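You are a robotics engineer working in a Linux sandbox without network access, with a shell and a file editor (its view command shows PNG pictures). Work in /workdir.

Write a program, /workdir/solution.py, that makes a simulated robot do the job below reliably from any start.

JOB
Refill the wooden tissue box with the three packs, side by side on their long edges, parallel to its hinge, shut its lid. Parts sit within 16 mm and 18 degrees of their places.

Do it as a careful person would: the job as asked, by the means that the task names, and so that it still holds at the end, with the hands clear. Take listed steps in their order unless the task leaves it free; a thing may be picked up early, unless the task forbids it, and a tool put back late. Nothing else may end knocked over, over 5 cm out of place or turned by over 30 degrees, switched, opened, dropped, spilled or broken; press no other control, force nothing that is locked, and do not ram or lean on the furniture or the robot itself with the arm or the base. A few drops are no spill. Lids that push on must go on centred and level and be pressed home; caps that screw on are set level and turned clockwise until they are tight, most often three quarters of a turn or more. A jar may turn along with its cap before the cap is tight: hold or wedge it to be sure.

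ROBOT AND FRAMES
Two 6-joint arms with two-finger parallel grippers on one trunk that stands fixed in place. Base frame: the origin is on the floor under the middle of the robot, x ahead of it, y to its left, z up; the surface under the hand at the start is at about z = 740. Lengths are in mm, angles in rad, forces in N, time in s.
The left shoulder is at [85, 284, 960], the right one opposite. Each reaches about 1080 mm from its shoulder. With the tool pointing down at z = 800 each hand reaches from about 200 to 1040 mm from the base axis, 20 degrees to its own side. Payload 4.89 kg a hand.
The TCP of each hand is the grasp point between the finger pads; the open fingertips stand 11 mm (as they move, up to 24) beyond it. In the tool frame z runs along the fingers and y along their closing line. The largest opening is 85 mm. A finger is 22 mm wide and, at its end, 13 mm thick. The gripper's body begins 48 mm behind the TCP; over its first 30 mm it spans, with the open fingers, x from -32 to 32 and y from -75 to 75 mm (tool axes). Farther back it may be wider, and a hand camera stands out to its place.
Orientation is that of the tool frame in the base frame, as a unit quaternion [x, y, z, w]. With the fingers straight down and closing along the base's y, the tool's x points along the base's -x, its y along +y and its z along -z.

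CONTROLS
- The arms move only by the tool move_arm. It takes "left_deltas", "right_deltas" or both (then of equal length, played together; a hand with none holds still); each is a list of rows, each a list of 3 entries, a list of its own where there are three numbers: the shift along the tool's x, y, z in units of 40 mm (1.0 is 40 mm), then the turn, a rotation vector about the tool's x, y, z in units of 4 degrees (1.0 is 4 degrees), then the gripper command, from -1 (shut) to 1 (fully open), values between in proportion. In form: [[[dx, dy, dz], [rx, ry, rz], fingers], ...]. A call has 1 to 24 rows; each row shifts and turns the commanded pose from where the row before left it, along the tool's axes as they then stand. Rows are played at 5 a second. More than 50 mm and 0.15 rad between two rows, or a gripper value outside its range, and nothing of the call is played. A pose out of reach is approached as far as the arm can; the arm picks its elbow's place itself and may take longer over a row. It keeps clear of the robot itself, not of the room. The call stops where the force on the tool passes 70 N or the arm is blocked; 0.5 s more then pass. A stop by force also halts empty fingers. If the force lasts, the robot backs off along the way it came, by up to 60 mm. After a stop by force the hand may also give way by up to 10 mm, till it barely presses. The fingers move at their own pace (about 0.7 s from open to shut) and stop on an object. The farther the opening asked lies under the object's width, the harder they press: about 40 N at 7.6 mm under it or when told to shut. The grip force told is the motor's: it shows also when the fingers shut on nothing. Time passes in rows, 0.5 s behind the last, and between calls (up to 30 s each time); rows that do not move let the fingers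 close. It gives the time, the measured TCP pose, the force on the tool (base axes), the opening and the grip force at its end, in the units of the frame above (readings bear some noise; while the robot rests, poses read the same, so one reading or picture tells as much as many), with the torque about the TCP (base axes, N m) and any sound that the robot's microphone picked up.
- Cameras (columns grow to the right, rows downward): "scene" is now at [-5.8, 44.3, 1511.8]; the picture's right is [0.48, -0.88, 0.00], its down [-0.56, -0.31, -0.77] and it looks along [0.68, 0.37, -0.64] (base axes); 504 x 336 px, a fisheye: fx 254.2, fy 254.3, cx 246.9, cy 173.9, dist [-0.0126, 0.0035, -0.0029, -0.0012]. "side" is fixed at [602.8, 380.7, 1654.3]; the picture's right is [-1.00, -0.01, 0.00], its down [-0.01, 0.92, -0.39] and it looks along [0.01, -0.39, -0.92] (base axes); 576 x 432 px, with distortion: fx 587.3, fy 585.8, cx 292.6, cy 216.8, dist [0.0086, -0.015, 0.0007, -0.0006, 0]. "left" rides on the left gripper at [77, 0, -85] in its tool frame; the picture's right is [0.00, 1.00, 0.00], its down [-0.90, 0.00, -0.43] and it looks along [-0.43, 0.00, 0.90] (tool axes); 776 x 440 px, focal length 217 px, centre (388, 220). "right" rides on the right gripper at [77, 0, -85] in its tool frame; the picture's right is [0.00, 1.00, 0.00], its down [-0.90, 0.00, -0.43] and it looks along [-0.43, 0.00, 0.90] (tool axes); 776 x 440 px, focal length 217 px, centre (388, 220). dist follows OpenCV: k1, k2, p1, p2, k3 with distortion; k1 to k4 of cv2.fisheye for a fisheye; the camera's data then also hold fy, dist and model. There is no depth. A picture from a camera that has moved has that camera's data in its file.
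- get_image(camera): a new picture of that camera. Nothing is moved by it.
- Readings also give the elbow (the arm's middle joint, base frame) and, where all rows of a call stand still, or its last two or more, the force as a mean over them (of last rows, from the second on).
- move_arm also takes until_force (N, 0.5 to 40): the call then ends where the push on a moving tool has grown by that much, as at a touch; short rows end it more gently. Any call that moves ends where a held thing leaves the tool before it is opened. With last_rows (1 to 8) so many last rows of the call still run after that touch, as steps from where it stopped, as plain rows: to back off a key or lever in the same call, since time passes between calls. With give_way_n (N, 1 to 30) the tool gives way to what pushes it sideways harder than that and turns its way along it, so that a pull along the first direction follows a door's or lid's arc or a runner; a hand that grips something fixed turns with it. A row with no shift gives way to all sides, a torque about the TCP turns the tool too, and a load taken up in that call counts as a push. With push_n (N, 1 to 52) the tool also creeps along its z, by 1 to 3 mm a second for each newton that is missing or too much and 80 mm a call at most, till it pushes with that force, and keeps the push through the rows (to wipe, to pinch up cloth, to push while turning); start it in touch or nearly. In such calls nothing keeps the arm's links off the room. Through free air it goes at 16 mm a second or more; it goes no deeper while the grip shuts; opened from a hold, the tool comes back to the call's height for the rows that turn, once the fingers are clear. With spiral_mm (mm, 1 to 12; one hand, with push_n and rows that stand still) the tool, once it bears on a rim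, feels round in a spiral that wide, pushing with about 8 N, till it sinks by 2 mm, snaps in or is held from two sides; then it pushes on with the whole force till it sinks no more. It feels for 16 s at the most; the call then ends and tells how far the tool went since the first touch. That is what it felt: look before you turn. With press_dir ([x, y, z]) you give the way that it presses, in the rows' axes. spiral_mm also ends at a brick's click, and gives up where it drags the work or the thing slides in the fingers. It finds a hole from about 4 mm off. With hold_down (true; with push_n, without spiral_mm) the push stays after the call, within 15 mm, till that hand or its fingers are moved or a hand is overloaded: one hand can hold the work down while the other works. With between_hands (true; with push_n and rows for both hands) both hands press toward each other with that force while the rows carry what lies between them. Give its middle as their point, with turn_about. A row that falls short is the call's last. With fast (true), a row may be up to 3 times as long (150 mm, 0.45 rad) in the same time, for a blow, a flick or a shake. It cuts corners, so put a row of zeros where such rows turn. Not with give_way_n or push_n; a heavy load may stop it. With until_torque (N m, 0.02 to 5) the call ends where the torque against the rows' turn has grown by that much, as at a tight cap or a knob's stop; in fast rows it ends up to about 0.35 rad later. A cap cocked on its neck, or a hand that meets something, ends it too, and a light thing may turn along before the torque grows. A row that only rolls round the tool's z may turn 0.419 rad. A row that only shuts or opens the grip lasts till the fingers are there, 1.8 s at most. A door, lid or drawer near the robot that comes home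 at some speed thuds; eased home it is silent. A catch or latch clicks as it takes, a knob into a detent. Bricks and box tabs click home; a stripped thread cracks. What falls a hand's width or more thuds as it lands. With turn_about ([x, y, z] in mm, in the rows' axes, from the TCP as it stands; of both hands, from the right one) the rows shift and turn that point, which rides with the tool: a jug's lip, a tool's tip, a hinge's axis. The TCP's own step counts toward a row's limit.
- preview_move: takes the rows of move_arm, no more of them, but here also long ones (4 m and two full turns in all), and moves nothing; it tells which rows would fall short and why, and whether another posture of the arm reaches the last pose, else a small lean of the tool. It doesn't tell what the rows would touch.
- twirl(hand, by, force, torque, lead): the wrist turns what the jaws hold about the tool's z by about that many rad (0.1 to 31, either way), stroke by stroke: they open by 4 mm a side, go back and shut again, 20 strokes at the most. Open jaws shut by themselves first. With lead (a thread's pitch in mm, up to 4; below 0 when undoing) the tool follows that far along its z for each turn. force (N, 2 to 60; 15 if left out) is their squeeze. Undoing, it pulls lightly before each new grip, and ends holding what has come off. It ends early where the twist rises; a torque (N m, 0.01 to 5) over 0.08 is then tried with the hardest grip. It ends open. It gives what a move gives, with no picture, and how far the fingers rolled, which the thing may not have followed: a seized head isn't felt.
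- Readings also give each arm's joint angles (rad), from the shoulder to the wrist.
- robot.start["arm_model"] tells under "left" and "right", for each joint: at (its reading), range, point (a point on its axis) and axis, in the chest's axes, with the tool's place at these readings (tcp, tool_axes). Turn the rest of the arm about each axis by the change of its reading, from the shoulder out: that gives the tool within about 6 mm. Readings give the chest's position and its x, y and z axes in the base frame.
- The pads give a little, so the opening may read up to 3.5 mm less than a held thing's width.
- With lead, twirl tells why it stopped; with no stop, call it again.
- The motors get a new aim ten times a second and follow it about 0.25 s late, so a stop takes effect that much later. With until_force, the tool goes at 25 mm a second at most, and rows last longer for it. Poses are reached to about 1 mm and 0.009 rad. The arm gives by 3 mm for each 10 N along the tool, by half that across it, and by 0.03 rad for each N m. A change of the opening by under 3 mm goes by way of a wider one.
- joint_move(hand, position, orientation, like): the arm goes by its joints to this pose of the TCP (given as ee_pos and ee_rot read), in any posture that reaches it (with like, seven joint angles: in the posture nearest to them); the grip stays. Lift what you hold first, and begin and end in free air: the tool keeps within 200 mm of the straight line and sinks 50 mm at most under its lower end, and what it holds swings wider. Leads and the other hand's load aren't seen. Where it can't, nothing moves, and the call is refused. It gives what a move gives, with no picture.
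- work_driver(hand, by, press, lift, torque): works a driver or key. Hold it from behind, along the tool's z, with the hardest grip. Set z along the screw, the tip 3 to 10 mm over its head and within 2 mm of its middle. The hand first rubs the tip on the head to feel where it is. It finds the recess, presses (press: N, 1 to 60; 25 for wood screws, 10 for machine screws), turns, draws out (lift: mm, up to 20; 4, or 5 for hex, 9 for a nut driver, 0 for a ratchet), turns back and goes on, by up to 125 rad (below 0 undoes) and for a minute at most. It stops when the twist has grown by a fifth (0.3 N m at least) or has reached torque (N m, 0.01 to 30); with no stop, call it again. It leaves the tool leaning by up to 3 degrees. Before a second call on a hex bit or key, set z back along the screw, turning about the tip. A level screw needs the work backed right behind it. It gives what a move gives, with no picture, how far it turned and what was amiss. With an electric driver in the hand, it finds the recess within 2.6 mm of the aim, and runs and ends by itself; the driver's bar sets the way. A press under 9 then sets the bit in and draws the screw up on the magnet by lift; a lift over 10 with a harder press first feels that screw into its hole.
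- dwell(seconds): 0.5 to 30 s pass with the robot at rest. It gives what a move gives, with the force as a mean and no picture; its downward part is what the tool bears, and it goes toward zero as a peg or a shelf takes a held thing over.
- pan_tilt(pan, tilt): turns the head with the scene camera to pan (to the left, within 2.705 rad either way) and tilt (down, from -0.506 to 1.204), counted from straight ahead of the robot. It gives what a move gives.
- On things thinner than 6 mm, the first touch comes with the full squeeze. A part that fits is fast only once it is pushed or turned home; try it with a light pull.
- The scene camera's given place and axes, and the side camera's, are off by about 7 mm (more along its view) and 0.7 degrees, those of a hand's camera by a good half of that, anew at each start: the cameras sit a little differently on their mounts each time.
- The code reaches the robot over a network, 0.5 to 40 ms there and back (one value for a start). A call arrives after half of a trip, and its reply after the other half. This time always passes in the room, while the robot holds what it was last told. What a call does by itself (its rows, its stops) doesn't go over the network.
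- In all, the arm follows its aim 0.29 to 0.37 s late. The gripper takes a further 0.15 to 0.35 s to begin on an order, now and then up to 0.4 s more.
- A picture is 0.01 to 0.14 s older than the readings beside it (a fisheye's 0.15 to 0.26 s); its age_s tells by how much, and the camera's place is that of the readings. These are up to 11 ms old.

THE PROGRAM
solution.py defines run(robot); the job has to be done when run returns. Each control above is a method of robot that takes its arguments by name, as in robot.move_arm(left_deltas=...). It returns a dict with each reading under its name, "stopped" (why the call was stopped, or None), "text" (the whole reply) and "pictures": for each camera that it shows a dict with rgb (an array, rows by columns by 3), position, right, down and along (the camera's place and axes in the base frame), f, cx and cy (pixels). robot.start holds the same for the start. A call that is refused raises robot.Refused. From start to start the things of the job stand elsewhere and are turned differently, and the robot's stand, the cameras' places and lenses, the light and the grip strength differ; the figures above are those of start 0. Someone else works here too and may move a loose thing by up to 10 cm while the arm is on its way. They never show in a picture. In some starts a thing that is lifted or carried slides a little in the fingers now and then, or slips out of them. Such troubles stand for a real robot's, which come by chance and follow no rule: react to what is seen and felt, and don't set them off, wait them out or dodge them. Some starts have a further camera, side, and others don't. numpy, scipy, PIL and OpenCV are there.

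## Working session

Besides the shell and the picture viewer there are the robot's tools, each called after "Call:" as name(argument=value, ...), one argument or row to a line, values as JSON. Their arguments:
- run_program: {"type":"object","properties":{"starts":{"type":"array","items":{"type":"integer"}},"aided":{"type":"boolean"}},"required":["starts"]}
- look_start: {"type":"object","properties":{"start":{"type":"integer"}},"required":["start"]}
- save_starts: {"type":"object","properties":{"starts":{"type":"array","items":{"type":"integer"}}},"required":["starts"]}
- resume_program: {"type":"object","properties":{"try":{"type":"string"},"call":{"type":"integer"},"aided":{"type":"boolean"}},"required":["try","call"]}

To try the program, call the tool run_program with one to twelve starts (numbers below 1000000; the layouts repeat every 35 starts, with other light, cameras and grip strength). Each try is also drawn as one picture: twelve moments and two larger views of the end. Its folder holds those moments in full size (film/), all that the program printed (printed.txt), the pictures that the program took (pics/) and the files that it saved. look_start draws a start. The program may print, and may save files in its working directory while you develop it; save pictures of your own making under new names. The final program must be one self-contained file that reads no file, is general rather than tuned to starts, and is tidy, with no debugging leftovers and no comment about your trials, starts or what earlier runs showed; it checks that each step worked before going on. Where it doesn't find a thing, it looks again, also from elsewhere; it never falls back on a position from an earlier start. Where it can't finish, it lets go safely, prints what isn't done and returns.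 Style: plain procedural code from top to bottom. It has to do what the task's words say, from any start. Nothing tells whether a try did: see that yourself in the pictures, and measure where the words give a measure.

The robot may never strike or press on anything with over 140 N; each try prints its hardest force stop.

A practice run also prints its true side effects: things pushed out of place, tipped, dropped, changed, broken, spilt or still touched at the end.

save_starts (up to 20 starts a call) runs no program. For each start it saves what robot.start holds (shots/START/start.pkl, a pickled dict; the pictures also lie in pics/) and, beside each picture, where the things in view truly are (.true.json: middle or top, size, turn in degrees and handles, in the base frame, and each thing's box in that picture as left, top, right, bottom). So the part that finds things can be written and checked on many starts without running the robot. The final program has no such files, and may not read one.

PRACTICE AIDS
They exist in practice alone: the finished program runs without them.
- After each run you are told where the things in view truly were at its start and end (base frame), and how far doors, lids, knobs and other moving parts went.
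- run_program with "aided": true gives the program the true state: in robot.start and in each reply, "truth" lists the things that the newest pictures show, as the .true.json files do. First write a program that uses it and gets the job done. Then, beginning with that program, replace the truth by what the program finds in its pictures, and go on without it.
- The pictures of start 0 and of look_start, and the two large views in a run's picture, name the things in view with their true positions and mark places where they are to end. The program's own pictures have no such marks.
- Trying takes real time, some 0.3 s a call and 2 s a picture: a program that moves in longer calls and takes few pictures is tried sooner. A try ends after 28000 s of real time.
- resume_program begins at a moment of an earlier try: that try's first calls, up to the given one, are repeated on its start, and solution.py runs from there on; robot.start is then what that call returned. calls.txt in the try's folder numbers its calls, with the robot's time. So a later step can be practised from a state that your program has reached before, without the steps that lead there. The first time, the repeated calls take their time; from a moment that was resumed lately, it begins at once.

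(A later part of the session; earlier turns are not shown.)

```bash
cd /workdir; ls; cat build.sh; wc -l src/*.py; cat src/job.py
```

```text
__pycache__
build.sh
cal.pkl
cal2.pkl
calfit.py
calfit2.py
e1.py
edit.py
ev.sh
exp.sh
keep_018.py
last.sh
layouts.py
lg.sh
lib.py
log.txt
mont.py
off.py
pics
runs
sheet.py
shots
sm.sh
solution.py
src
start0
t1.py
t10.py
t11.py
t12.py
t13.py
t14.py
t15.py
t16.py
t17.py
t18.py
t19.py
t2.py
t20.py
t21.py
t22.py
t23.py
t24.py
t25.py
t26.py
t27.py
t3.py
t4.py
t5.py
t6.py
t7.py
t8.py
t9.py
t_reach.py
tab.py
vis.py
#!/bin/bash
cd /workdir
case $1 in
 final) cat src/core.py src/see.py src/job.py > solution.py;;
 dev) cat src/core.py src/see.py src/job.py src/dev.py > solution.py;;
 stub) cat src/core.py src/stub.py src/job.py src/dev.py > solution.py;;
esac
python3 -m py_compile solution.py && wc -l solution.py
   282 src/core.py
    68 src/dev.py
   520 src/job.py
   432 src/job_019.py
   485 src/job_025.py
   351 src/job_old.py
   493 src/see.py
   446 src/see_023.py
   454 src/see_027.py
    58 src/stub.py
     8 src/x_drag.py
    12 src/x_drag2.py
    16 src/x_drop.py
     8 src/x_force.py
  3633 total


# ---------------------------------------------------------------- the lid

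def at_lid_edge(angle, lean, opening, depth, inward=0.0):
    """Tool pose in the box frame: the front pad at the lid's front edge, its tip that deep beyond it."""
    corner = hinge(angle) @ [0, -LID_LENGTH, -3, 1]
    return (shift(*corner[:3]) @ shift(0, inward, 0) @ turn(-lean, 0, 0) @ DOWN
            @ shift(0, opening / 2, depth - tip(opening)))


def lid_tool(hand, *edge):
    """The same pose in the base frame, the hand the way round that suits its wrist."""
    flip = HALF_TURN if abs(wrist_roll(hand, now["box"] @ DOWN)) > 90 else np.eye(4)
    return within_reach(hand, now["box"] @ at_lid_edge(*edge) @ flip, pivot=5)


def box_stayed(before):
    return distance(before, now["box"]) < 12 and before[:3, 0] @ now["box"][:3, 0] > 0.98


def approach_box(hand, *edge):
    """Bring the empty hand to a pose over the box and measure the box from there, following it if it has moved."""
    for _ in range(4):
        before = now["box"]
        arrived = travel(use(hand), lid_tool(hand, *edge), edge[2])
        if not see_box(hand):
            if not survey():
                return False
        elif arrived and box_stayed(before):
            return True
    return False


def inspect_box(hand):
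    return approach_box(hand, 0, 0, 60, -130, -25)


def straddle_strip(hand, depth):
    """One finger goes before the shut lid, the other into its hole."""
    return (approach_box(hand, 0, 8, 56, -55, -7) and now["lid"] < 60
            and move(hand, [lid_tool(hand, 0, 8, 56, -14, -7)], 56, step=15)
            and move(hand, [lid_tool(hand, 0, 8, 56, depth, -7)], 56, step=5, until_force=4))


def pinch_lightly(hand):
    """Hold the strip so lightly that it swivels between the pads and the box stays down. Returns the opening."""
    opening = STRIP - 1.15
    for _ in range(12):
        set_fingers(hand, opening)
        move(hand, [], opening, rest=4)
        force = reading(hand, "gripper_force")
        if 1.5 <= force <= 4.3:
            return opening
        opening += np.clip((force - 3) / 9, -0.3, 0.6)
        set_fingers(hand, 50)
    return None


def slide_box(hand, place):
    """Slide the shut box over the table by the strip of its lid."""
    if straddle_strip(hand, -1):
        way = shift(*place - now["box"][:3, 3])
        move(hand, [within_reach(hand, way @ tool_pose(hand), pivot=5)], STRIP + 1, step=3, until_force=8)
        now["box"] = way @ now["box"]
    let_go(hand, 56)


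def on_lid_arc(hand, angle):
    return lid_tool(hand, angle, 8, 41, 14, np.clip((angle - 20) * 0.15, 0, 3))


def raise_lid(hand):
    """Lift the shut lid by its strip, then push it on with the front finger."""
    opening = pinch_lightly(hand) if straddle_strip(hand, 14) else None
    if opening is None:
        return let_go(hand, 56)
    for start, end in (0, 12), (12, 36), (36, 63):
        way = [on_lid_arc(hand, angle) for angle in range(start + 3, end + 1, 3)]
        while way and not move(hand, way, opening, rest=0):
            way = way[1 + int(np.argmin([distance(pose, tool_pose(hand)) for pose in way])):]
        now["reply"] = now["robot"].dwell(seconds=1)
        if not -1.45 < reading(hand, "mean force")[2] < 3:      # the box is coming along, or the lid is stuck
            move(hand, [on_lid_arc(hand, angle) for angle in range(end - 3, -1, -3)], opening)
            return let_go(hand, 56)
    move(hand, [lid_tool(hand, 63, 8, 20, 14, 3)], 20, rest=3)
    move(hand, [lid_tool(hand, a, (102 - a) / 5, 20, 14, 1) for a in range(66, 103, 3)], 20)
    now["lid"] = LID_OPEN
    let_go(hand, 26, 40)


def push_lid_back(hand):
    """Push the standing lid on to its stop."""
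    angle = now["lid"]
    travel(hand, lid_tool(hand, angle, 0, 40, -25, -16), 40)
    if move(hand, [lid_tool(hand, angle, 0, 40, 14, -16)], 40, step=6, until_force=3):
        move(hand, [lid_tool(hand, a, 0, 40, 14, -2) for a in np.linspace(angle, LID_OPEN, 6)], 40, step=5)
        move(hand, [lid_tool(hand, LID_OPEN, 0, 40, 14, -10)], 40, step=5)
    let_go(hand, 40, 40)


def lower_lid(hand):
    """Draw the lid over by its top edge and let it down against the front finger."""
    angle = now["lid"]
    travel(hand, lid_tool(hand, angle, 0, 26, -25, -10), 26)
    if move(hand, [lid_tool(hand, angle, 0, 26, 16, -10)], 26, step=6, until_force=3):
        move(hand, [lid_tool(hand, a, 0, 22, 17, -10 + (angle - a) / 5) for a in np.linspace(angle, 62, 14)], 22)
        move(hand, [lid_tool(hand, 60, 0, 56, 15, 0)], 56, step=6)
        arc = [(a, np.interp(a, [10, 25, 60], [0, -6, 0]), 56, np.interp(a, [0, 20, 60], [3, 9, 14]),
                np.interp(a, [0, 16, 30], [9, 2, 1])) for a in [*range(56, 20, -4), *np.linspace(20, 0, 13)]]
        move(hand, [lid_tool(hand, *edge) for edge in arc], 56, rest=5)
        move(hand, [shift(*-5 * now["box"][:3, 1]) @ tool_pose(hand)], 56, step=2)
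        now["lid"] = 0.0
    let_go(hand, 56)


def shut_lid(hand):
    for _ in range(3):
        if now["lid"] > 60:
            lower_lid(use(hand))
        if inspect_box(hand) and now["lid"] < 3:
            return True
    return False


# ---------------------------------------------------------------- the packs

def in_box(middle, bottom):
    """Pack pose in the box frame. Near the hinge it tips forward on its lower edge, to keep the hand off the lid."""
    lean = np.clip((middle + 17) / 2.1, 0, 20)
    return shift(0, middle - PACK[1], bottom) @ turn(lean, 0, 0) @ shift(0, PACK[1], PACK[2])


def reach_at_box(hand, hold=None):
    """The spare reach over all poses in which a pack goes in; hold is the tool in the pack's frame."""
    if hold is None:
        hold = shift(0, 0, PACK[2] - GRIP_DEPTH + tip(2 * PACK[1])) @ DOWN
    poses = in_box(-34, 8), in_box(-18, 8), in_box(4, -66)
    return min(spare_reach(hand, now["box"] @ pose @ hold) for pose in poses)


def box_hand():
    return max(SIDE, key=lambda hand: min(reach_at_box(hand), 25) + (hand == "right"))


def on_long_edge(pack):
    return np.allclose(sizes(pack), PACK, atol=1)


def seated(pack):
    """Whether a block in the box frame stands on its long edge on the floor, along the hinge."""
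    return on_long_edge(pack) and np.abs(np.diag(frame_of(pack))).min() > 0.98 and pack[2, 3] < BOX_FLOOR + PACK[2] + 6


def faces(pack):
    """Where a block in the box frame begins and ends, on the way from the front to the hinge."""
    half = np.abs(pack[1, :3]).sum()
    return pack[1, 3] - half, pack[1, 3] + half


def gaps():
    """Both ends of the room before each pack in the box, and behind the last one."""
    ends = [INNER_FRONT, *itertools.chain(*map(faces, now["stowed"])), -INNER_FRONT]
    return list(zip(ends[::2], ends[1::2]))


def free_slot():
    """The foremost gap that takes a pack and is not too near the lid, or None."""
    return next(((front, back) for front, back in gaps() if back - front > 2 * PACK[1] + 3 and front < -5), None)


def entry():
    """Where the next pack goes in: upright and far back if the gap allows, with room for the fingers."""
    front, back = free_slot()
    play = (back - front) / 2 - PACK[1]
    return np.clip(-19, front + PACK[1] + min(play, 4), back - PACK[1] - min(play, 11))


def grasp_on(pack, offset, pitch, roll, depth):
    """Tool pose that grips the pack across its y, from above."""
    half = sizes(pack)
    back = tip(2 * half[1]) - depth + 8 * abs(np.sin(np.radians(pitch)))
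    return frame_of(pack) @ shift(offset, 0, half[2]) @ turn(roll, 0, 0) @ turn(0, pitch, 0) @ shift(0, 0, back) @ DOWN


def best_turn(hand, hold):
    """The pack looks alike after a half turn: the hold, of these two, that suits the arm at the box."""
    def trouble(option):
        wrist = abs(wrist_roll(hand, now["box"] @ option))
        return wrist / 10 + 100 * (wrist > 160) + 20 * max(0, -reach_at_box(hand, option))
    return min((hold, HALF_TURN @ hold), key=trouble)


def grasp_options(pack, for_box):
    """Costs, offsets, pitches, rolls and depths. A fallen pack is taken aslant at one end, to be turned up."""
    if on_long_edge(pack):
        rolls = range(-6, 7, 6) if for_box else range(-24, 25, 6)
        pitches = range(-18, 19, 6) if for_box else range(-30, 31, 6)
        return [(abs(offset) / 8 + abs(pitch) / 4 + abs(roll) / 3 + less, offset, pitch, roll, GRIP_DEPTH - less)
                for offset, pitch, roll, less in itertools.product(range(-42, 43, 14), pitches, rolls, (0, 8))]
    return [] if for_box else [(abs(pitch - 42) / 6 + abs(roll) / 3, end * (sizes(pack)[0] - 12), end * pitch, roll, 28)
                               for end, pitch, roll in itertools.product((1, -1), range(30, 61, 6), range(-18, 19, 6))]


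def plan_grasp(hand, pack, for_box):
    """The cheapest clear grasp as (cost, tool, opening), or None. For the box it must also allow stowing."""
    others, width, best = obstacles(without=pack) + [span(0, 2000, -1000, 1000, 0, TABLE + 2)], 2 * sizes(pack)[1], None
    for cost, offset, pitch, roll, depth in sorted(grasp_options(pack, for_box)):
        if best and cost >= best[0]:
            break
        tool = grasp_on(pack, offset, pitch, roll, depth)
        if spare_reach(hand, shift(0, 0, 20) @ tool) < 0 or any(distance(tool, miss) < 12 for miss in now["misses"]):
            continue
        hold = np.linalg.inv(frame_of(pack)) @ grasp_on(pack, offset, pitch, 0, depth)
        if for_box and max(reach_at_box(hand, hold), reach_at_box(hand, HALF_TURN @ hold)) < -4:
            continue
        for flip, extra in itertools.product((np.eye(4), HALF_TURN), (28, 18, 9)):
            opening = min(85, width + extra)
            wrist = abs(wrist_roll(hand, tool @ flip))
            swept = (tool, width), (tool, opening), (raised(hand, tool, 890), opening)
            room = gap([block for pose, fingers in swept for block in limb_blocks(hand, pose @ flip, fingers)], others)
            total = cost + wrist / 60 + (28 - extra) / 6 + 4 * max(0, 4 - room)
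            least_room = -5 if over_box(pack) and extra < 10 else 1     # in the box the fingertips may wedge in
            if wrist < 160 and room > least_room and (best is None or total < best[0]):
                best = total, tool @ flip, opening
    return best


def squeeze(load):
    return 2 * sizes(load)[1] - SQUEEZE


def holding(hand, load):
    return -4 < reading(hand, "opening") - 2 * sizes(load)[1] < 9 and reading(hand, "gripper_force") > 8


def overlap(load):
    """How far the fingertips reach down the held pack."""
    return sizes(load)[2] - (np.linalg.inv(frame_of(load)) @ [0, 0, tip(2 * sizes(load)[1]), 1])[2]


def lower_onto(hand, tool, load):
    """Lower the held pack till it touches, at about this tool pose, and let go."""
    move(hand, [shift(0, 0, 35) @ tool], squeeze(load), step=15)
    move(hand, [shift(0, 0, -12) @ tool], squeeze(load), step=4, until_force=3)
    if holding(hand, load) and not over_box(tool):
        now["packs"].append(upright(tool_pose(hand) @ load))
    let_go(hand, min(85, 2 * sizes(load)[1] + 22), 80)


def pick(hand, pack, for_box):
    """Grip the pack and lift it. Returns it as a block in the tool frame, or None with the hand empty."""
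    for attempt in range(5):
        plan = None if pack is None else plan_grasp(hand, pack, for_box)
        if plan is None:
            return None
        _, tool, opening = plan
        above = within_reach(hand, tool @ shift(0, 0, -70))
        if attempt and distance(above, tool_pose(hand)) < 25 and above[:3, 1] @ tool_pose(hand)[:3, 1] > 0.97:
            break
        if not travel(hand, above, opening):
            now["misses"].append(tool)
        pack = see_pack(hand, pack)
    else:
        return None
    move(hand, [tool @ shift(0, 0, -36)], opening, step=15)
    if move(hand, [tool], opening, step=5, until_force=5):
        set_fingers(hand, squeeze(pack))
    if holding(hand, pack):
        now["packs"] = [other for other in now["packs"] if other is not pack]
        now["stowed"] = [other for other in now["stowed"] if distance(now["box"] @ other, pack) > 1]
        load = np.linalg.inv(tool_pose(hand)) @ pack
        move(hand, [raised(hand, tool_pose(hand), tool[2, 3] + 100)], squeeze(load), step=20)
        if holding(hand, load):
            load = see_load(hand, load)
            if overlap(load) > 7:
                return load
            lower_onto(hand, frame_of(pack) @ np.linalg.inv(frame_of(load)), load)
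            return None
    else:
        now["misses"].append(tool)
    let_go(hand, opening)
    return None


def nudge(pack):
    """Push a hemmed-in pack over the table with shut fingers, to free one end. Returns whether there was a way."""
    others, pushes = obstacles(without=pack), []
    heading = np.degrees(np.arctan2(pack[1, 1], pack[0, 1]))
    for hand, quarter, pitch, flip in itertools.product(SIDE, range(4), range(-30, 31, 10), (np.eye(4), HALF_TURN)):
        course = shift(*pack[:2, 3], TABLE + 22) @ turn(0, 0, heading + 90 * quarter)
        half = np.abs(course[:3, 1] @ pack[:3, :3]).sum()
        start, end = (course @ shift(0, y - half - 14, 0) @ turn(0, pitch, 0) @ DOWN @ shift(0, 0, -tip(0)) @ flip
                      for y in (-10, 45))
        way = raised(hand, start, 900), start, end
        if (all(gap(limb_blocks(hand, pose, 0), others) > 2 and abs(wrist_roll(hand, pose)) < 160 for pose in way)
                and min(spare_reach(hand, pose) for pose in way) >= 0
                and gap([shift(*45 * course[:3, 1]) @ pack], others) > -3):
            freed = gap([course @ shift(0, half + 45, 0)], others)
            pushes.append((abs(pitch) / 3 + abs(wrist_roll(hand, start)) / 30 - min(freed, 50), hand, way))
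    if not pushes:
        return False
    _, hand, (above, start, end) = min(pushes, key=lambda push: push[0])
    if travel(use(hand), above, 0) and move(hand, [start], 0, step=5, until_force=4):
        move(hand, [end], 0, step=5, until_force=4)
        move(hand, [start], 0, step=10)
    let_go(hand, 0, 100)
    now["misses"] = []
    survey()
    return True


def lowest(middle, hold):
    """Tool pose with the pack sunk into the box until the hand comes near something, or the pack near the floor."""
    (front, back), top = free_slot(), BOX_FLOOR + 2 * PACK[2]
    others = [span(-53, 53, INNER_FRONT, front, BOX_FLOOR, top), span(-53, 53, back, -INNER_FRONT, BOX_FLOOR, top),
              *box_blocks(np.eye(4), LID_OPEN + 3)]         # the hand may come close to the lid
    for bottom in np.arange(-30, BOX_FLOOR + 8, -1):
        tool = in_box(middle, bottom) @ hold
        if gap(gripper_blocks(tool, 2 * PACK[1]) + gripper_blocks(tool, 2 * PACK[1] + 6), others) < 3.5:
            break
    return now["box"] @ tool


def carry_to_box(hand, load):
    """Bring the held pack over the front of the box and measure both. Returns the load, or None if that failed."""
    for rise in 20, 20, 60, 20, 110, 20, 20:
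        before, hold = now["box"], best_turn(hand, np.linalg.inv(frame_of(load)))
        above = now["box"] @ in_box(entry(), rise) @ hold
        arrived = travel(hand, within_reach(hand, above, 60), squeeze(load), load)
        if not holding(hand, load):
            return None
        load = see_load(hand, load)
        if see_box(hand, load) and arrived and box_stayed(before) and rise == 20:
            return load
    return None


def stow(hand, load):
    """Put the held pack into the free gap. All but the last move back, to let the fingers down before them."""
    for sideways in (0, 4, -4, 0) if free_slot() else ():
        load = carry_to_box(hand, load)
        if load is None or now["lid"] < 99:
            break
        hold = shift(sideways, 0, 0) @ best_turn(hand, np.linalg.inv(frame_of(load)))
        if reach_at_box(hand, hold) < -12:
            break
        inside = lowest(entry(), hold)
        if move(hand, [now["box"] @ in_box(entry(), 8) @ hold], squeeze(load), step=10):
            move(hand, [inside], squeeze(load), step=5, until_force=4)
        if not holding(hand, load):
            break
        if distance(tool_pose(hand), inside) < 20:
            if len(now["stowed"]) < 2:
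                middles = np.arange(max(4, free_slot()[0] + 48), entry(), -5)[::-1]
                move(hand, [lowest(middle, hold) for middle in middles], squeeze(load), step=8, until_force=6)
            let_go(hand, 40, 70)
            return True
        move(hand, [raised(hand, tool_pose(hand), now["box"][2, 3] + 100)], squeeze(load), step=15)
    return False


def push_home(hand):
    """Reach down into a gap with the shut fingers turned sideways, and slide the packs behind it to the back wall."""
    for index, (front, face) in enumerate(gaps()):
        home = -INNER_FRONT - 2 * PACK[1] * (len(now["stowed"]) - index)
        if front + 27 < face < home - 10:
            break
    else:
        return
    roll = wrist_roll(hand, now["box"] @ DOWN @ turn(0, 0, -90))
    sideways = DOWN @ turn(0, 0, np.clip(roll, -163, 163) - roll - 90) @ shift(0, 0, -tip(0))
    start = max(face - 22, (front + face) / 2)
    above, inside, low, end, back = (
        within_reach(hand, now["box"] @ shift(0, y, z) @ turn(np.clip((y + 30) / 4, 0, 10), 0, 0) @ sideways, tip(0))
        for y, z in ((start, 25), (start, -36), (start + 8, -49), (home - 12, -49), (home - 20, -49)))
    if travel(hand, above, 0) and move(hand, [inside], 0, step=5, rest=0, until_force=3):
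        move(hand, [low, end], 0, step=3, until_force=3)
        move(hand, [back], 0, rest=0)
    let_go(hand, 0, 90)
    inspect_box(hand)


def draw_forward(hand):
    """Pinch the foremost pack against the front wall, so that all the room lies behind it."""
    opening = faces(now["stowed"][0])[1] - INNER_FRONT + 14
    if not 48 < opening < 85 or not on_long_edge(now["stowed"][0]):
        return False
    if (travel(use(hand), lid_tool(hand, 0, 0, opening, -20, -4), opening)
            and move(hand, [lid_tool(hand, 0, 0, opening, 32, -4)], opening, step=5, until_force=4)):
        move(hand, [lid_tool(hand, 0, 0, 38, 32)], 33, step=2, rest=5)
    let_go(hand, 45, 70)
    return True


def free_spot(hand, load):
    """Tool pose that stands the held pack on a bare, roomy spot which this hand and the one at the box both reach."""
    half, hold, others, partner = sizes(load), np.linalg.inv(frame_of(load)), obstacles(), box_hand()
    poses = spread_over(grid(700, 930, -260, 301, TABLE + half[2], 12), [turn(0, 0, a) for a in range(0, 360, 30)])
    spine = apply(poses, np.linspace(-half * [1, 0, 0], half * [1, 0, 0], 7))
    bare = cKDTree(now["clutter"][:, :2]).query(spine[..., :2])[0].min(1)
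    costs = np.interp(bare, [0, 24, 60], [1200, 40, 0]) + np.linalg.norm(poses[:, :3, 3] - tool_pose(hand)[:3, 3], axis=1) / 4
    best = np.inf, None
    for cost, pose in zip(np.sort(costs), poses[np.argsort(costs)]):
        if cost > best[0]:
            break
        tool, next_grasp = pose @ hold, pose @ shift(0, 0, half[2]) @ DOWN
        wrist = abs(wrist_roll(hand, tool))
        reach = min(spare_reach(hand, shift(0, 0, 40) @ tool), spare_reach(partner, shift(0, 0, 30) @ next_grasp) + 15)
        cost += 20 * max(0, -reach) + 20 * max(0, wrist - 150) + wrist / 10
        if cost < best[0]:
            room = gap(limb_blocks(hand, tool, 85) + gripper_blocks(next_grasp, 60) + [tool @ load], others)
            best = min(best, (cost + 20 * max(0, 15 - room), tool), key=lambda option: option[0])
    return best[1]


def set_down(hand, load):
    """Stand the held pack on the table; one that was taken lying or on end is turned by a quarter."""
    if not on_long_edge(load):
        load = min((load @ turn(0, angle, 0) for angle in (90, -90)), key=lambda turned: turned[2, 2])
    tool = free_spot(hand, load)
    travel(hand, within_reach(hand, shift(0, 0, 105) @ tool), squeeze(load), load)
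    if holding(hand, load):
        lower_onto(hand, tool, load)


def packs_to_move():
    """Packs that lie badly in the box or block its front come first, then those on the table."""
    wrong = [pack for pack in now["stowed"] if not seated(pack)]
    if not wrong and not free_slot():
        wrong = now["stowed"][:1]
    return [now["box"] @ pack for pack in wrong] or now["packs"]


def move_a_pack():
    """Take the handiest pack to the box, or to where it can be taken better. Returns False if none can be moved."""
    packs = packs_to_move()
    plans = [(plan[0] + 30 * (not for_box) + 2 * (hand != box_hand()), index, hand, for_box)
             for index, hand, for_box in itertools.product(range(len(packs)), SIDE, (True, False))
             if (plan := plan_grasp(hand, packs[index], for_box))]
    if not plans:
        return any(draw_forward(box_hand()) if over_box(pack) else nudge(pack) for pack in packs)
    _, index, hand, for_box = min(plans)
    load = pick(use(hand), packs[index], for_box)
    if load is not None and not (for_box and stow(hand, load)) and holding(hand, load):
        set_down(hand, load)
    return True


# ---------------------------------------------------------------- the job

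def refill():
    """Open the box and fill it, looking at it before every step. Returns what went wrong, or None."""
    idle = 0
    for _ in range(25):
        hand = box_hand()
        if not inspect_box(hand):
            return "the tissue box was not found"
        if hand != box_hand():
            continue
        if reach_at_box(hand) < (3 if now["lid"] < 60 else -3):       # the box may creep as its lid moves
            place = now["box"][:3, 3]
            now.setdefault("home", place)
            if shut_lid(hand):
                slide_box(hand, place + unit([1, 1, 0] * (ARM_BASE[hand] - place)) * (15 - reach_at_box(hand)))
        elif now["lid"] < 60:
            raise_lid(hand)
        elif len(now["stowed"]) == 3 and all(map(seated, now["stowed"])):
            return None
        elif now["lid"] < 99:
            push_lid_back(hand)
        else:
            if all(map(seated, now["stowed"])):
                push_home(hand)
            if idle or len(known_packs()) != 3:
                survey()
            idle = 0 if move_a_pack() else idle + 1
            if idle == 3:
                return "no further pack could be found and gripped"
    return "the lid did not open" if now["lid"] < 99 else "the packs did not go in"


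def work():
    """Returns what is not done, or None."""
    for hand in SIDE:
        calibrate(hand)
    if not survey():
        return "the tissue box was not found, so it is not refilled"
    trouble = refill()
    if trouble:
        return f"{sum(map(seated, now['stowed']))} of 3 packs are in place and the job is not finished: {trouble}"
    hand = box_hand()
    if not shut_lid(hand):
        return "the packs are in, but the lid is not shut"
    for _ in range(2):
        if "home" in now and np.linalg.norm(now["box"][:3, 3] - now["home"]) > 15:
            slide_box(hand, now["home"])
            inspect_box(hand)
    return None


def withdraw(hand):
    """Put down whatever the hand still holds, and take it out of the way."""
    if reading(hand, "gripper_force") > 8 and reading(hand, "opening") > 25:
        move(hand, [shift(0, 0, TABLE + 30 - tool_pose(hand)[2, 3]) @ tool_pose(hand)], 23, step=5, until_force=3)
        let_go(hand, reading(hand, "opening") + 12, 80)
    park(hand)


def run(robot):
    now.update(robot=robot, reply=robot.start, mount={hand: np.eye(4) for hand in SIDE}, box=None, lid=0.0,
               packs=[], stowed=[], misses=[], clutter=None)
    try:
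        missing = work()
    except robot.Refused as refusal:
        missing = f"the robot refused a move before the box was refilled and shut: {refusal}"
    for hand in SIDE:
        with contextlib.suppress(robot.Refused):
            withdraw(hand)
    print(f"Not done: {missing}." if missing else "Done: the three packs are in the box and its lid is shut.")
```

```bash
cd /workdir; cat src/core.py; cat src/dev.py; cat ev.sh lg.sh; ls runs | tail -30
```

```text
"""Open the tissue box, stand the three packs in it along the hinge, and shut it.

Poses are 4x4 matrices in the base frame. A block is a pose whose axes are scaled by its half sizes.
The box frame lies in the middle of the box's top: x along the hinge, y toward the hinge, z up.
"""
import contextlib
import itertools

import cv2
import numpy as np
from scipy.spatial import cKDTree
from scipy.spatial.transform import Rotation

TABLE = 740.0
BOX_HEIGHT = 92.0
BOX_FLOOR = -87.5                       # this and the next two are in the box frame
FRONT_RIM = -6.0
INNER_FRONT = -57.5
STRIP = 41.7                            # wood between the lid's front edge and its hole
LID_LENGTH = 115.9                      # from the hinge to the lid's front edge
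LID_OPEN = 104.0
PACK = np.array([53.0, 16.0, 36.5])     # half sizes of a pack on its long edge
BAND = 13.6                             # half the width of its green band
GRIP_DEPTH = 22.0
SQUEEZE = 9.0                           # how far under a pack's width the fingers are sent
FINE = 1.0                              # the finest blur, in mm, at which pictures are compared with models
OUTLINE = np.array([                    # straight edges of one half of the open gripper, in the tool frame
    [12.8, -70.7, -64.9, 12.9, -73.3, -43.4], [-10.4, -61.6, -41.8, -11.2, -60.2, -55.5],
    [18.0, -29.5, -68.6, 18.2, -37.8, -58.8], [-10.0, -42.55, 7.6, -10.1, -42.55, -25.0],
    [11.0, -47.8, 6.6, 11.0, -43.4, 6.6], [8.3, -55.3, -23.1, 7.7, -55.7, -3.3],
    [11.0, -14.4, -50.1, 11.0, -8.1, -50.1], [11.1, -5.5, -50.8, 11.0, -0.7, -52.1],
    [8.1, -66.7, -35.3, 8.0, -61.3, -33.2], [17.6, -31.9, -47.7, 17.9, -22.2, -59.1]]).reshape(-1, 2, 3)
SIDE = {"left": 1, "right": -1}
ARM_BASE = {hand: np.array([60, 420 * side, 960]) for hand, side in SIDE.items()}
UPPER_ARM, FOREARM, WRIST_LINK, WRIST_TO_TCP = 425, 392, 100, 242
DOWN = np.diag([-1.0, 1.0, -1.0, 1.0])
HALF_TURN = np.diag([-1.0, -1.0, 1.0, 1.0])
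STILL = [0.0, 0.0, 0.0]

now = {}                                # the robot, its last reply and what is known of the scene


# ---------------------------------------------------------------- geometry

def unit(vector):
    return vector / (np.linalg.norm(vector, axis=-1, keepdims=True) + 1e-12)


def shift(x, y, z):
    pose = np.eye(4)
    pose[:3, 3] = x, y, z
    return pose


def turn(x, y, z):
    """The pose turned by a rotation vector in degrees."""
    pose = np.eye(4)
    pose[:3, :3] = Rotation.from_rotvec(np.radians([x, y, z])).as_matrix()
    return pose


def span(x0, x1, y0, y1, z0, z1):
    half = np.abs([x1 - x0, y1 - y0, z1 - z0]) / 2
    return shift((x0 + x1) / 2, (y0 + y1) / 2, (z0 + z1) / 2) @ np.diag([*half, 1])


def bar(start, end, radius):
    along = unit(end - start)
    level = unit(np.cross([0, 0, 1], along))
    block = shift(*(start + end) / 2)
    block[:3, :3] = np.column_stack([(end - start) / 2 + radius * along, radius * level, radius * np.cross(along, level)])
    return block


def sizes(block):
    return np.linalg.norm(block[:3, :3], axis=0)


def frame_of(block):
    return block / [*sizes(block), 1]


def upright(block):
    """The same block with z as its most upward axis and y as the shorter of the other two."""
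    half, axes = sizes(block), frame_of(block)[:3, :3]
    z = int(np.argmax(np.abs(axes[2])))
    y, x = sorted({0, 1, 2} - {z}, key=lambda i: half[i])
    up = axes[:, z] * np.sign(axes[2, z])
    result = block.copy()
    result[:3, :3] = np.column_stack([np.cross(axes[:, y], up), axes[:, y], up]) * half[[x, y, z]]
    return result


def distance(first, second):
    return float(np.linalg.norm(first[:3, 3] - second[:3, 3]))


def clearances(blocks, others):
    """The clearance of each block from each of the others; negative where they overlap."""
    a, b = np.broadcast_arrays(np.array(blocks)[:, None, :3], np.array(others)[None, :, :3])
    edges_a, edges_b = a[..., :3].swapaxes(-1, -2), b[..., :3].swapaxes(-1, -2)
    crossed = np.cross(edges_a[..., None, :], edges_b[..., None, :, :]).reshape(*a.shape[:2], 9, 3)
    axes = unit(np.concatenate([edges_a, edges_b, crossed + 1e-6], axis=2))
    apart = np.abs(axes @ (a - b)[..., 3:])[..., 0]
    return (apart - np.abs(axes @ a[..., :3]).sum(-1) - np.abs(axes @ b[..., :3]).sum(-1)).max(-1)


def gap(blocks, others):
    return float(clearances(blocks, others).min()) if len(blocks) and len(others) else np.inf


def hinge(angle):
    return shift(0, 52.4, -3) @ turn(-angle, 0, 0)


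def box_blocks(box, angle):
    """Front, back and side walls, floor and lid."""
    return list(box @ np.array([span(-59, 59, -63.5, -57.5, -92, -6), span(-59, 59, 57.5, 63.5, -92, 0),
                                span(-65, -59, -63.5, 63.5, -92, 0), span(59, 65, -63.5, 63.5, -92, 0),
                                span(-59, 59, -57.5, 57.5, -92, BOX_FLOOR),
                                hinge(angle) @ span(-58.2, 58.2, -LID_LENGTH, 3.4, -3, 3)]))


def tip(opening):
    """How far the fingertips stand beyond the TCP."""
    return np.sqrt(57.15 ** 2 - (opening / 2 - 6.2) ** 2) - 33.15


def gripper_blocks(tool, opening):
    pad, end = opening / 2, tip(opening)
    parts = [span(-22, 22, -45, 45, -58, -48), span(-38, 38, -45, 45, -240, -58), span(-55, 95, -40, 40, -240, -75)]
    for s in (1, -1):
        parts += [span(-11, 11, s * pad, s * (pad + 14), end - 14, end),
                  span(-13, 13, s * pad, s * (pad + 20), end - 28, end - 14),
                  span(-15, 15, s * pad, s * (pad + 31), end - 60, end - 28),
                  span(-13.5, 13.5, s * 45, s * 76, -96, -36)]
    return list(tool @ np.array(parts))


# ---------------------------------------------------------------- arms

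def reading(hand, name):
    return now["reply"][f"{hand}_{name}"]


def tool_pose(hand):
    pose = shift(*reading(hand, "ee_pos"))
    pose[:3, :3] = Rotation.from_quat(reading(hand, "ee_rot")).as_matrix()
    return pose


def arm_layout(hand, place, pointing):
    """The direction of the wrist's link, and the way from the arm's base to the end of the forearm."""
    wrist = place - WRIST_TO_TCP * pointing - ARM_BASE[hand]
    heading = np.arctan2(wrist[1], wrist[0]) + SIDE[hand] * np.arcsin(134 / max(134, np.hypot(*wrist[:2])))
    across = np.array([-np.sin(heading), np.cos(heading), 0])
    link = unit(np.cross(pointing, across))
    return link, wrist - WRIST_LINK * link - across * (wrist @ across)


def spare_reach(hand, tool):
    """What is left of the reach, short of the nearly straight arm."""
    return UPPER_ARM + FOREARM - 8 - np.linalg.norm(arm_layout(hand, tool[:3, 3], tool[:3, 2])[1])


def limb_blocks(hand, tool, opening):
    """Gripper, wrist and forearm."""
    link, end = arm_layout(hand, tool[:3, 3], tool[:3, 2])
    bend = np.arccos(min(1, (end @ end + FOREARM ** 2 - UPPER_ARM ** 2) / (2 * FOREARM * np.linalg.norm(end))))
    elbow = end - FOREARM * Rotation.from_rotvec(bend * unit(np.cross([0, 0, 1], end))).apply(unit(end))
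    wrist = (tool @ [0, 0, -WRIST_TO_TCP, 1])[:3]
    joints = wrist, wrist - WRIST_LINK * link, ARM_BASE[hand] + end, ARM_BASE[hand] + elbow
    return gripper_blocks(tool, opening) + [bar(a, b, 65) for a, b in zip(joints, joints[1:])]


def wrist_roll(hand, tool):
    link = arm_layout(hand, tool[:3, 3], tool[:3, 2])[0]
    return np.degrees(np.arctan2(link @ tool[:3, 1], -link @ tool[:3, 0]))


def within_reach(hand, tool, pivot=0.0):
    """The pose, leaned away from the arm's base about a point on its axis as far as the reach demands."""
    centre = (tool @ [0, 0, pivot, 1])[:3]
    outward = unit(centre[:2] - ARM_BASE[hand][:2])
    for lean in range(46):
        leaned = shift(*centre) @ turn(lean * outward[1], -lean * outward[0], 0) @ shift(*-centre) @ tool
        if spare_reach(hand, leaned) >= 0:
            break
    return leaned


def poses_between(hand, start, goal, step):
    """Poses along the straight way, with the wrist turning inside its range."""
    rolls = wrist_roll(hand, start), wrist_roll(hand, goal)
    swing = np.degrees(np.arccos(np.clip(start[:3, 2] @ goal[:3, 2], -1, 1)))
    count = int(max(distance(start, goal) / step, (abs(rolls[1] - rolls[0]) + swing) / 6.5)) + 1
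    while True:
        poses = [start]
        for part in np.linspace(0, 1, count + 1)[1:]:
            pose = start + part * (goal - start)
            pointing = unit(pose[:3, 2])
            link = arm_layout(hand, pose[:3, 3], pointing)[0]
            pose[:3, :3] = np.column_stack([-link, np.cross(link, pointing), pointing])
            poses.append(pose @ turn(0, 0, rolls[0] + part * (rolls[1] - rolls[0])))
        if all(np.trace(a[:3, :3].T @ b[:3, :3]) > 1 + 2 * np.cos(0.14) for a, b in zip(poses, poses[1:])):
            return poses[1:]
        count += 1


def move(hand, goals, opening, step=40.0, rest=2, **options):
    """Take the tool through the goals. Returns False if the robot stopped on the way."""
    poses = [tool_pose(hand)]
    for goal in goals:
        poses += poses_between(hand, poses[-1], goal, step)
    fingers = float(np.clip(opening / 42.5 - 1, -1, 1))
    rows = []
    for before, after in zip(poses, poses[1:]):
        change = np.linalg.inv(before) @ after
        spin = Rotation.from_matrix(change[:3, :3]).as_rotvec(degrees=True)
        rows.append([(change[:3, 3] / 40).tolist(), (spin / 4).tolist(), fingers])
    rows += [[STILL, STILL, fingers]] * rest
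    for first in range(0, len(rows), 24):
        now["reply"] = now["robot"].move_arm(**{f"{hand}_deltas": rows[first:first + 24]}, **options)
        if now["reply"]["stopped"]:
            return False
    return True


def set_fingers(hand, opening):
    move(hand, [], opening, rest=6)


def known_packs():
    return now["packs"] + [now["box"] @ pack for pack in now["stowed"]]


def obstacles(without=None):
    if now["box"] is None:
        return []
    packs = [pack for pack in known_packs() if without is None or distance(pack, without) > 1]
    return packs + box_blocks(now["box"], now["lid"])


def raised(hand, tool, height):
    return within_reach(hand, shift(0, 0, max(0, height - tool[2, 3])) @ tool)


def travel(hand, goal, opening, load=None):
    """Go up, across at the lowest clear height, and down to the goal. The load is a block in the tool frame."""
    start = tool_pose(hand)
    in_the_way = obstacles() + [span(0, 2000, -1000, 1000, TABLE, TABLE + BOX_HEIGHT)]
    sideways = unit(np.cross(goal[:3, 3] - start[:3, 3], [0, 0, 1]))
    for height, swerve in itertools.product(np.arange(max(start[2, 3], goal[2, 3]), 1200, 15), (0, 70, -70, 140, -140)):
        way = [raised(hand, start, height), raised(hand, goal, height)]
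        if swerve:
            direct = poses_between(hand, *way, 25)
            way.insert(1, shift(*swerve * sideways) @ direct[len(direct) // 2])
            if not 700 < way[1][0, 3] < 950 or spare_reach(hand, way[1]) < 0:
                continue
        poses = way[:1] + [pose for leg in zip(way, way[1:]) for pose in poses_between(hand, *leg, 25)]
        swept = [block for pose in poses for block in limb_blocks(hand, pose, opening)]
        swept += [] if load is None else [pose @ load for pose in poses]
        if height > 1045 or gap(swept, in_the_way) > 12:
            break
    return move(hand, way + [goal], opening)


def let_go(hand, opening, lift=60):
    set_fingers(hand, opening)
    move(hand, [raised(hand, tool_pose(hand), min(tool_pose(hand)[2, 3] + lift, 1040))], opening, step=15)


def park(hand):
    travel(hand, shift(520, 520 * SIDE[hand], 1030) @ DOWN, 85)


def use(hand):
    """Give the hand the table to itself."""
    other, = set(SIDE) - {hand}
    if abs(tool_pose(other)[1, 3]) < 480:
        park(other)
    return hand


import pickle, sys, time
def _brief(things):
    out='';box=None
    for t in things:
        if t['name']=='wooden tissue box':
            out+=f" box({t['centre'][0]:.0f},{t['centre'][1]:.0f},{t['centre'][2]:.0f},{t['yaw']:.0f},t{t['tilt']})";box=shift(*t['centre'][:2],832)@turn(0,0,t['yaw']);yaw=t['yaw']
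        if t['name']=='tissue box lid': out+=f" lid {t['now']}"
    for t in things:
        if t['name']=='tissue pack':
            c=None if box is None else (np.linalg.inv(box)@[*t['centre'],1])[:3]
            if c is not None and max(abs(c[:2]))<70: out+=f" in({c[0]:.0f},{c[1]:.0f},{t['centre'][2]:.0f},{(t['yaw']-yaw+90)%180-90:.0f},t{t['tilt']})"
            else: out+=f" p({t['centre'][0]:.0f},{t['centre'][1]:.0f},{t['centre'][2]:.0f},{t['yaw']:.0f},t{t['tilt']})"
    return out
def _log(*a):
    with open('log.txt','a') as fh: _print(*a,file=fh)
_move=move
def move(hand,goals,opening,*a,**k):
    ok=_move(hand,goals,opening,*a,**k)
    r=now['reply'];p=tool_pose(hand)
    f=sys._getframe(1);name=f.f_code.co_name
    if name in('travel','set_fingers','let_go'): name=f.f_back.f_code.co_name+'.'+name
    err=distance(p,goals[-1]) if len(goals) else 0
    _log(f"{r['time']:6.1f} {hand[0]} {name:24s} {np.round(p[:3,3]).astype(int)} e{err:.1f} o{reading(hand,'opening')}/{reading(hand,'gripper_force')} F{np.linalg.norm(reading(hand,'contact_force')):.1f}"+_brief(r.get('truth',[])),'' if ok else 'STOP '+r['stopped'][11:70],r.get('heard',''))
    return ok
_print=print
def print(*a,**k):
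    _print(*a);_log(*a)
class _Robot:
    def __init__(s,r): s.r=r
    def __getattr__(s,n): return getattr(s.r,n)
    def get_image(s,camera):
        r=s.r.get_image(camera=camera);now['n']=now.get('n',0)+1
        f=sys._getframe(2);tag=f.f_code.co_name
        if tag.startswith('<'): tag=f.f_back.f_code.co_name
        pic=dict(r['pictures'][camera]);pic['rgb']=cv2.imencode('.png',pic['rgb'])[1]
        now['truth']=r.get('truth',[])
        pickle.dump(dict(pic=pic,truth=r.get('truth'),hand=camera,tool=tool_pose(camera),opening=reading(camera,'opening'),tag=tag,load=f.f_locals.get('load'),pack=f.f_locals.get('pack'),
            state={k:now[k] for k in('box','lid','packs','stowed','mount')}),open(f'v{now["n"]:03d}_{tag}.pkl','wb'))
        return r
def _b(b,frame=None):
    F=frame_of(b);return f"({b[0,3]:.0f},{b[1,3]:.0f},{b[2,3]:.0f},{(np.degrees(np.arctan2(F[1,0],F[0,0]))+90)%180-90:.0f},t{np.degrees(np.arccos(min(1,abs(F[2,2])))):.0f},h{2*sizes(b)[2]:.0f})"
def _err(b):
    T=[t for t in now.get('truth',[]) if t['name']=='tissue pack']
    if not T: return ''
    e=min(np.linalg.norm(b[:3,3]-t['centre']) for t in T);return f" e{e:.1f}"+(' ERR' if e>4.5 else '')
def _wrap(name):
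    g=globals()[name]
    def w(*a,**k):
        t=time.process_time();r=g(*a,**k);t=time.process_time()-t
        if name=='see_load': s=_b(r)+f" overlap {overlap(r):.1f}"+_err(tool_pose(a[0])@r)
        elif name=='see_pack': s='NONE' if r is None else _b(r)+_err(r)+' all '+' '.join(map(_b,now['packs']))
        else:
            s=f"{r} "+('' if now['box'] is None else _b(now['box'])[:-8]+f") lid {now['lid']} in "+' '.join(map(_b,now['stowed'])))
            for x in now.get('truth',[]):
                if x['name']=='wooden tissue box' and now['box'] is not None:
                    e=np.linalg.norm(now['box'][:2,3]-x['centre'][:2]);s+=f" e{e:.1f}"+(' ERR' if e>3.5 else '')
            if name=='survey': s+=' loose '+' '.join(map(_b,now['packs']))
        _log(f"   v{now['n']} {name} {t:.0f}s",s);return r
    globals()[name]=w
for _n in('see_load','see_pack','see_box','survey'): _wrap(_n)
_pick=pick
def pick(hand,pack,for_box):
    _log('   PICK',hand,_b(pack),for_box);return _pick(hand,pack,for_box)
_run=run
def run(robot):
    _run(_Robot(robot))
#!/bin/bash
# events of runs: ev.sh 023[_start61]
for d in runs/$1*; do echo "== $d $(tail -1 $d/printed.txt | cut -c1-100)"; grep -h "ERR\|NONE\|see_box [0-9]*s False\|left the tool\|DROPPED\|survey [0-9]\|PICK.*False\|draw_forward.let\|nudge.let\|STOP" $d/log.txt | grep -v "raise_lid.*left the tool\|deliberate\|v4 survey.*loose ([^)]*) ([^)]*) ([^)]*)$" | sed -E 's/  */ /g; s/,t0//g; /DROPPED/!s/ p\([^)]*\)//g; s/ box\([^)]*\) lid 104.0//; s/STOP row.*changed.*/STOP/; s/STOP.*left the.*/SLIP/' | cut -c1-${W:-150} | head -${H:-12}; done
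#!/bin/bash
# lg.sh dir [from to] ; drops outside packs unless P=1
if [ -n "$P" ]; then X='s/xxx//'; else X='s/ p([^)]*)//g'; fi
sed "$X; s/  */ /g; s/,t0//g; s/(right hand): //; s/(left hand): //; s/np.float64//g" runs/$1/log.txt | awk -v a=${2:-0} -v b=${3:-99999} '{if($1+0>0) t=$1+0} t>=a && t<=b' | cut -c1-${W:-170}
027_start72
027_start74
027_start75
027_start76
028_start69
028_start74
028_start77
028_start79
028_start80
028_start81
029_start82
029_start83
029_start84
029_start85
029_start86
029_start87
029_start88
029_start89
029_start90
029_start91
029_start92
029_start93
030_start73
030_start88
030_start90
030_start94
030_start95
030_start96
030_start97
030_start98
```

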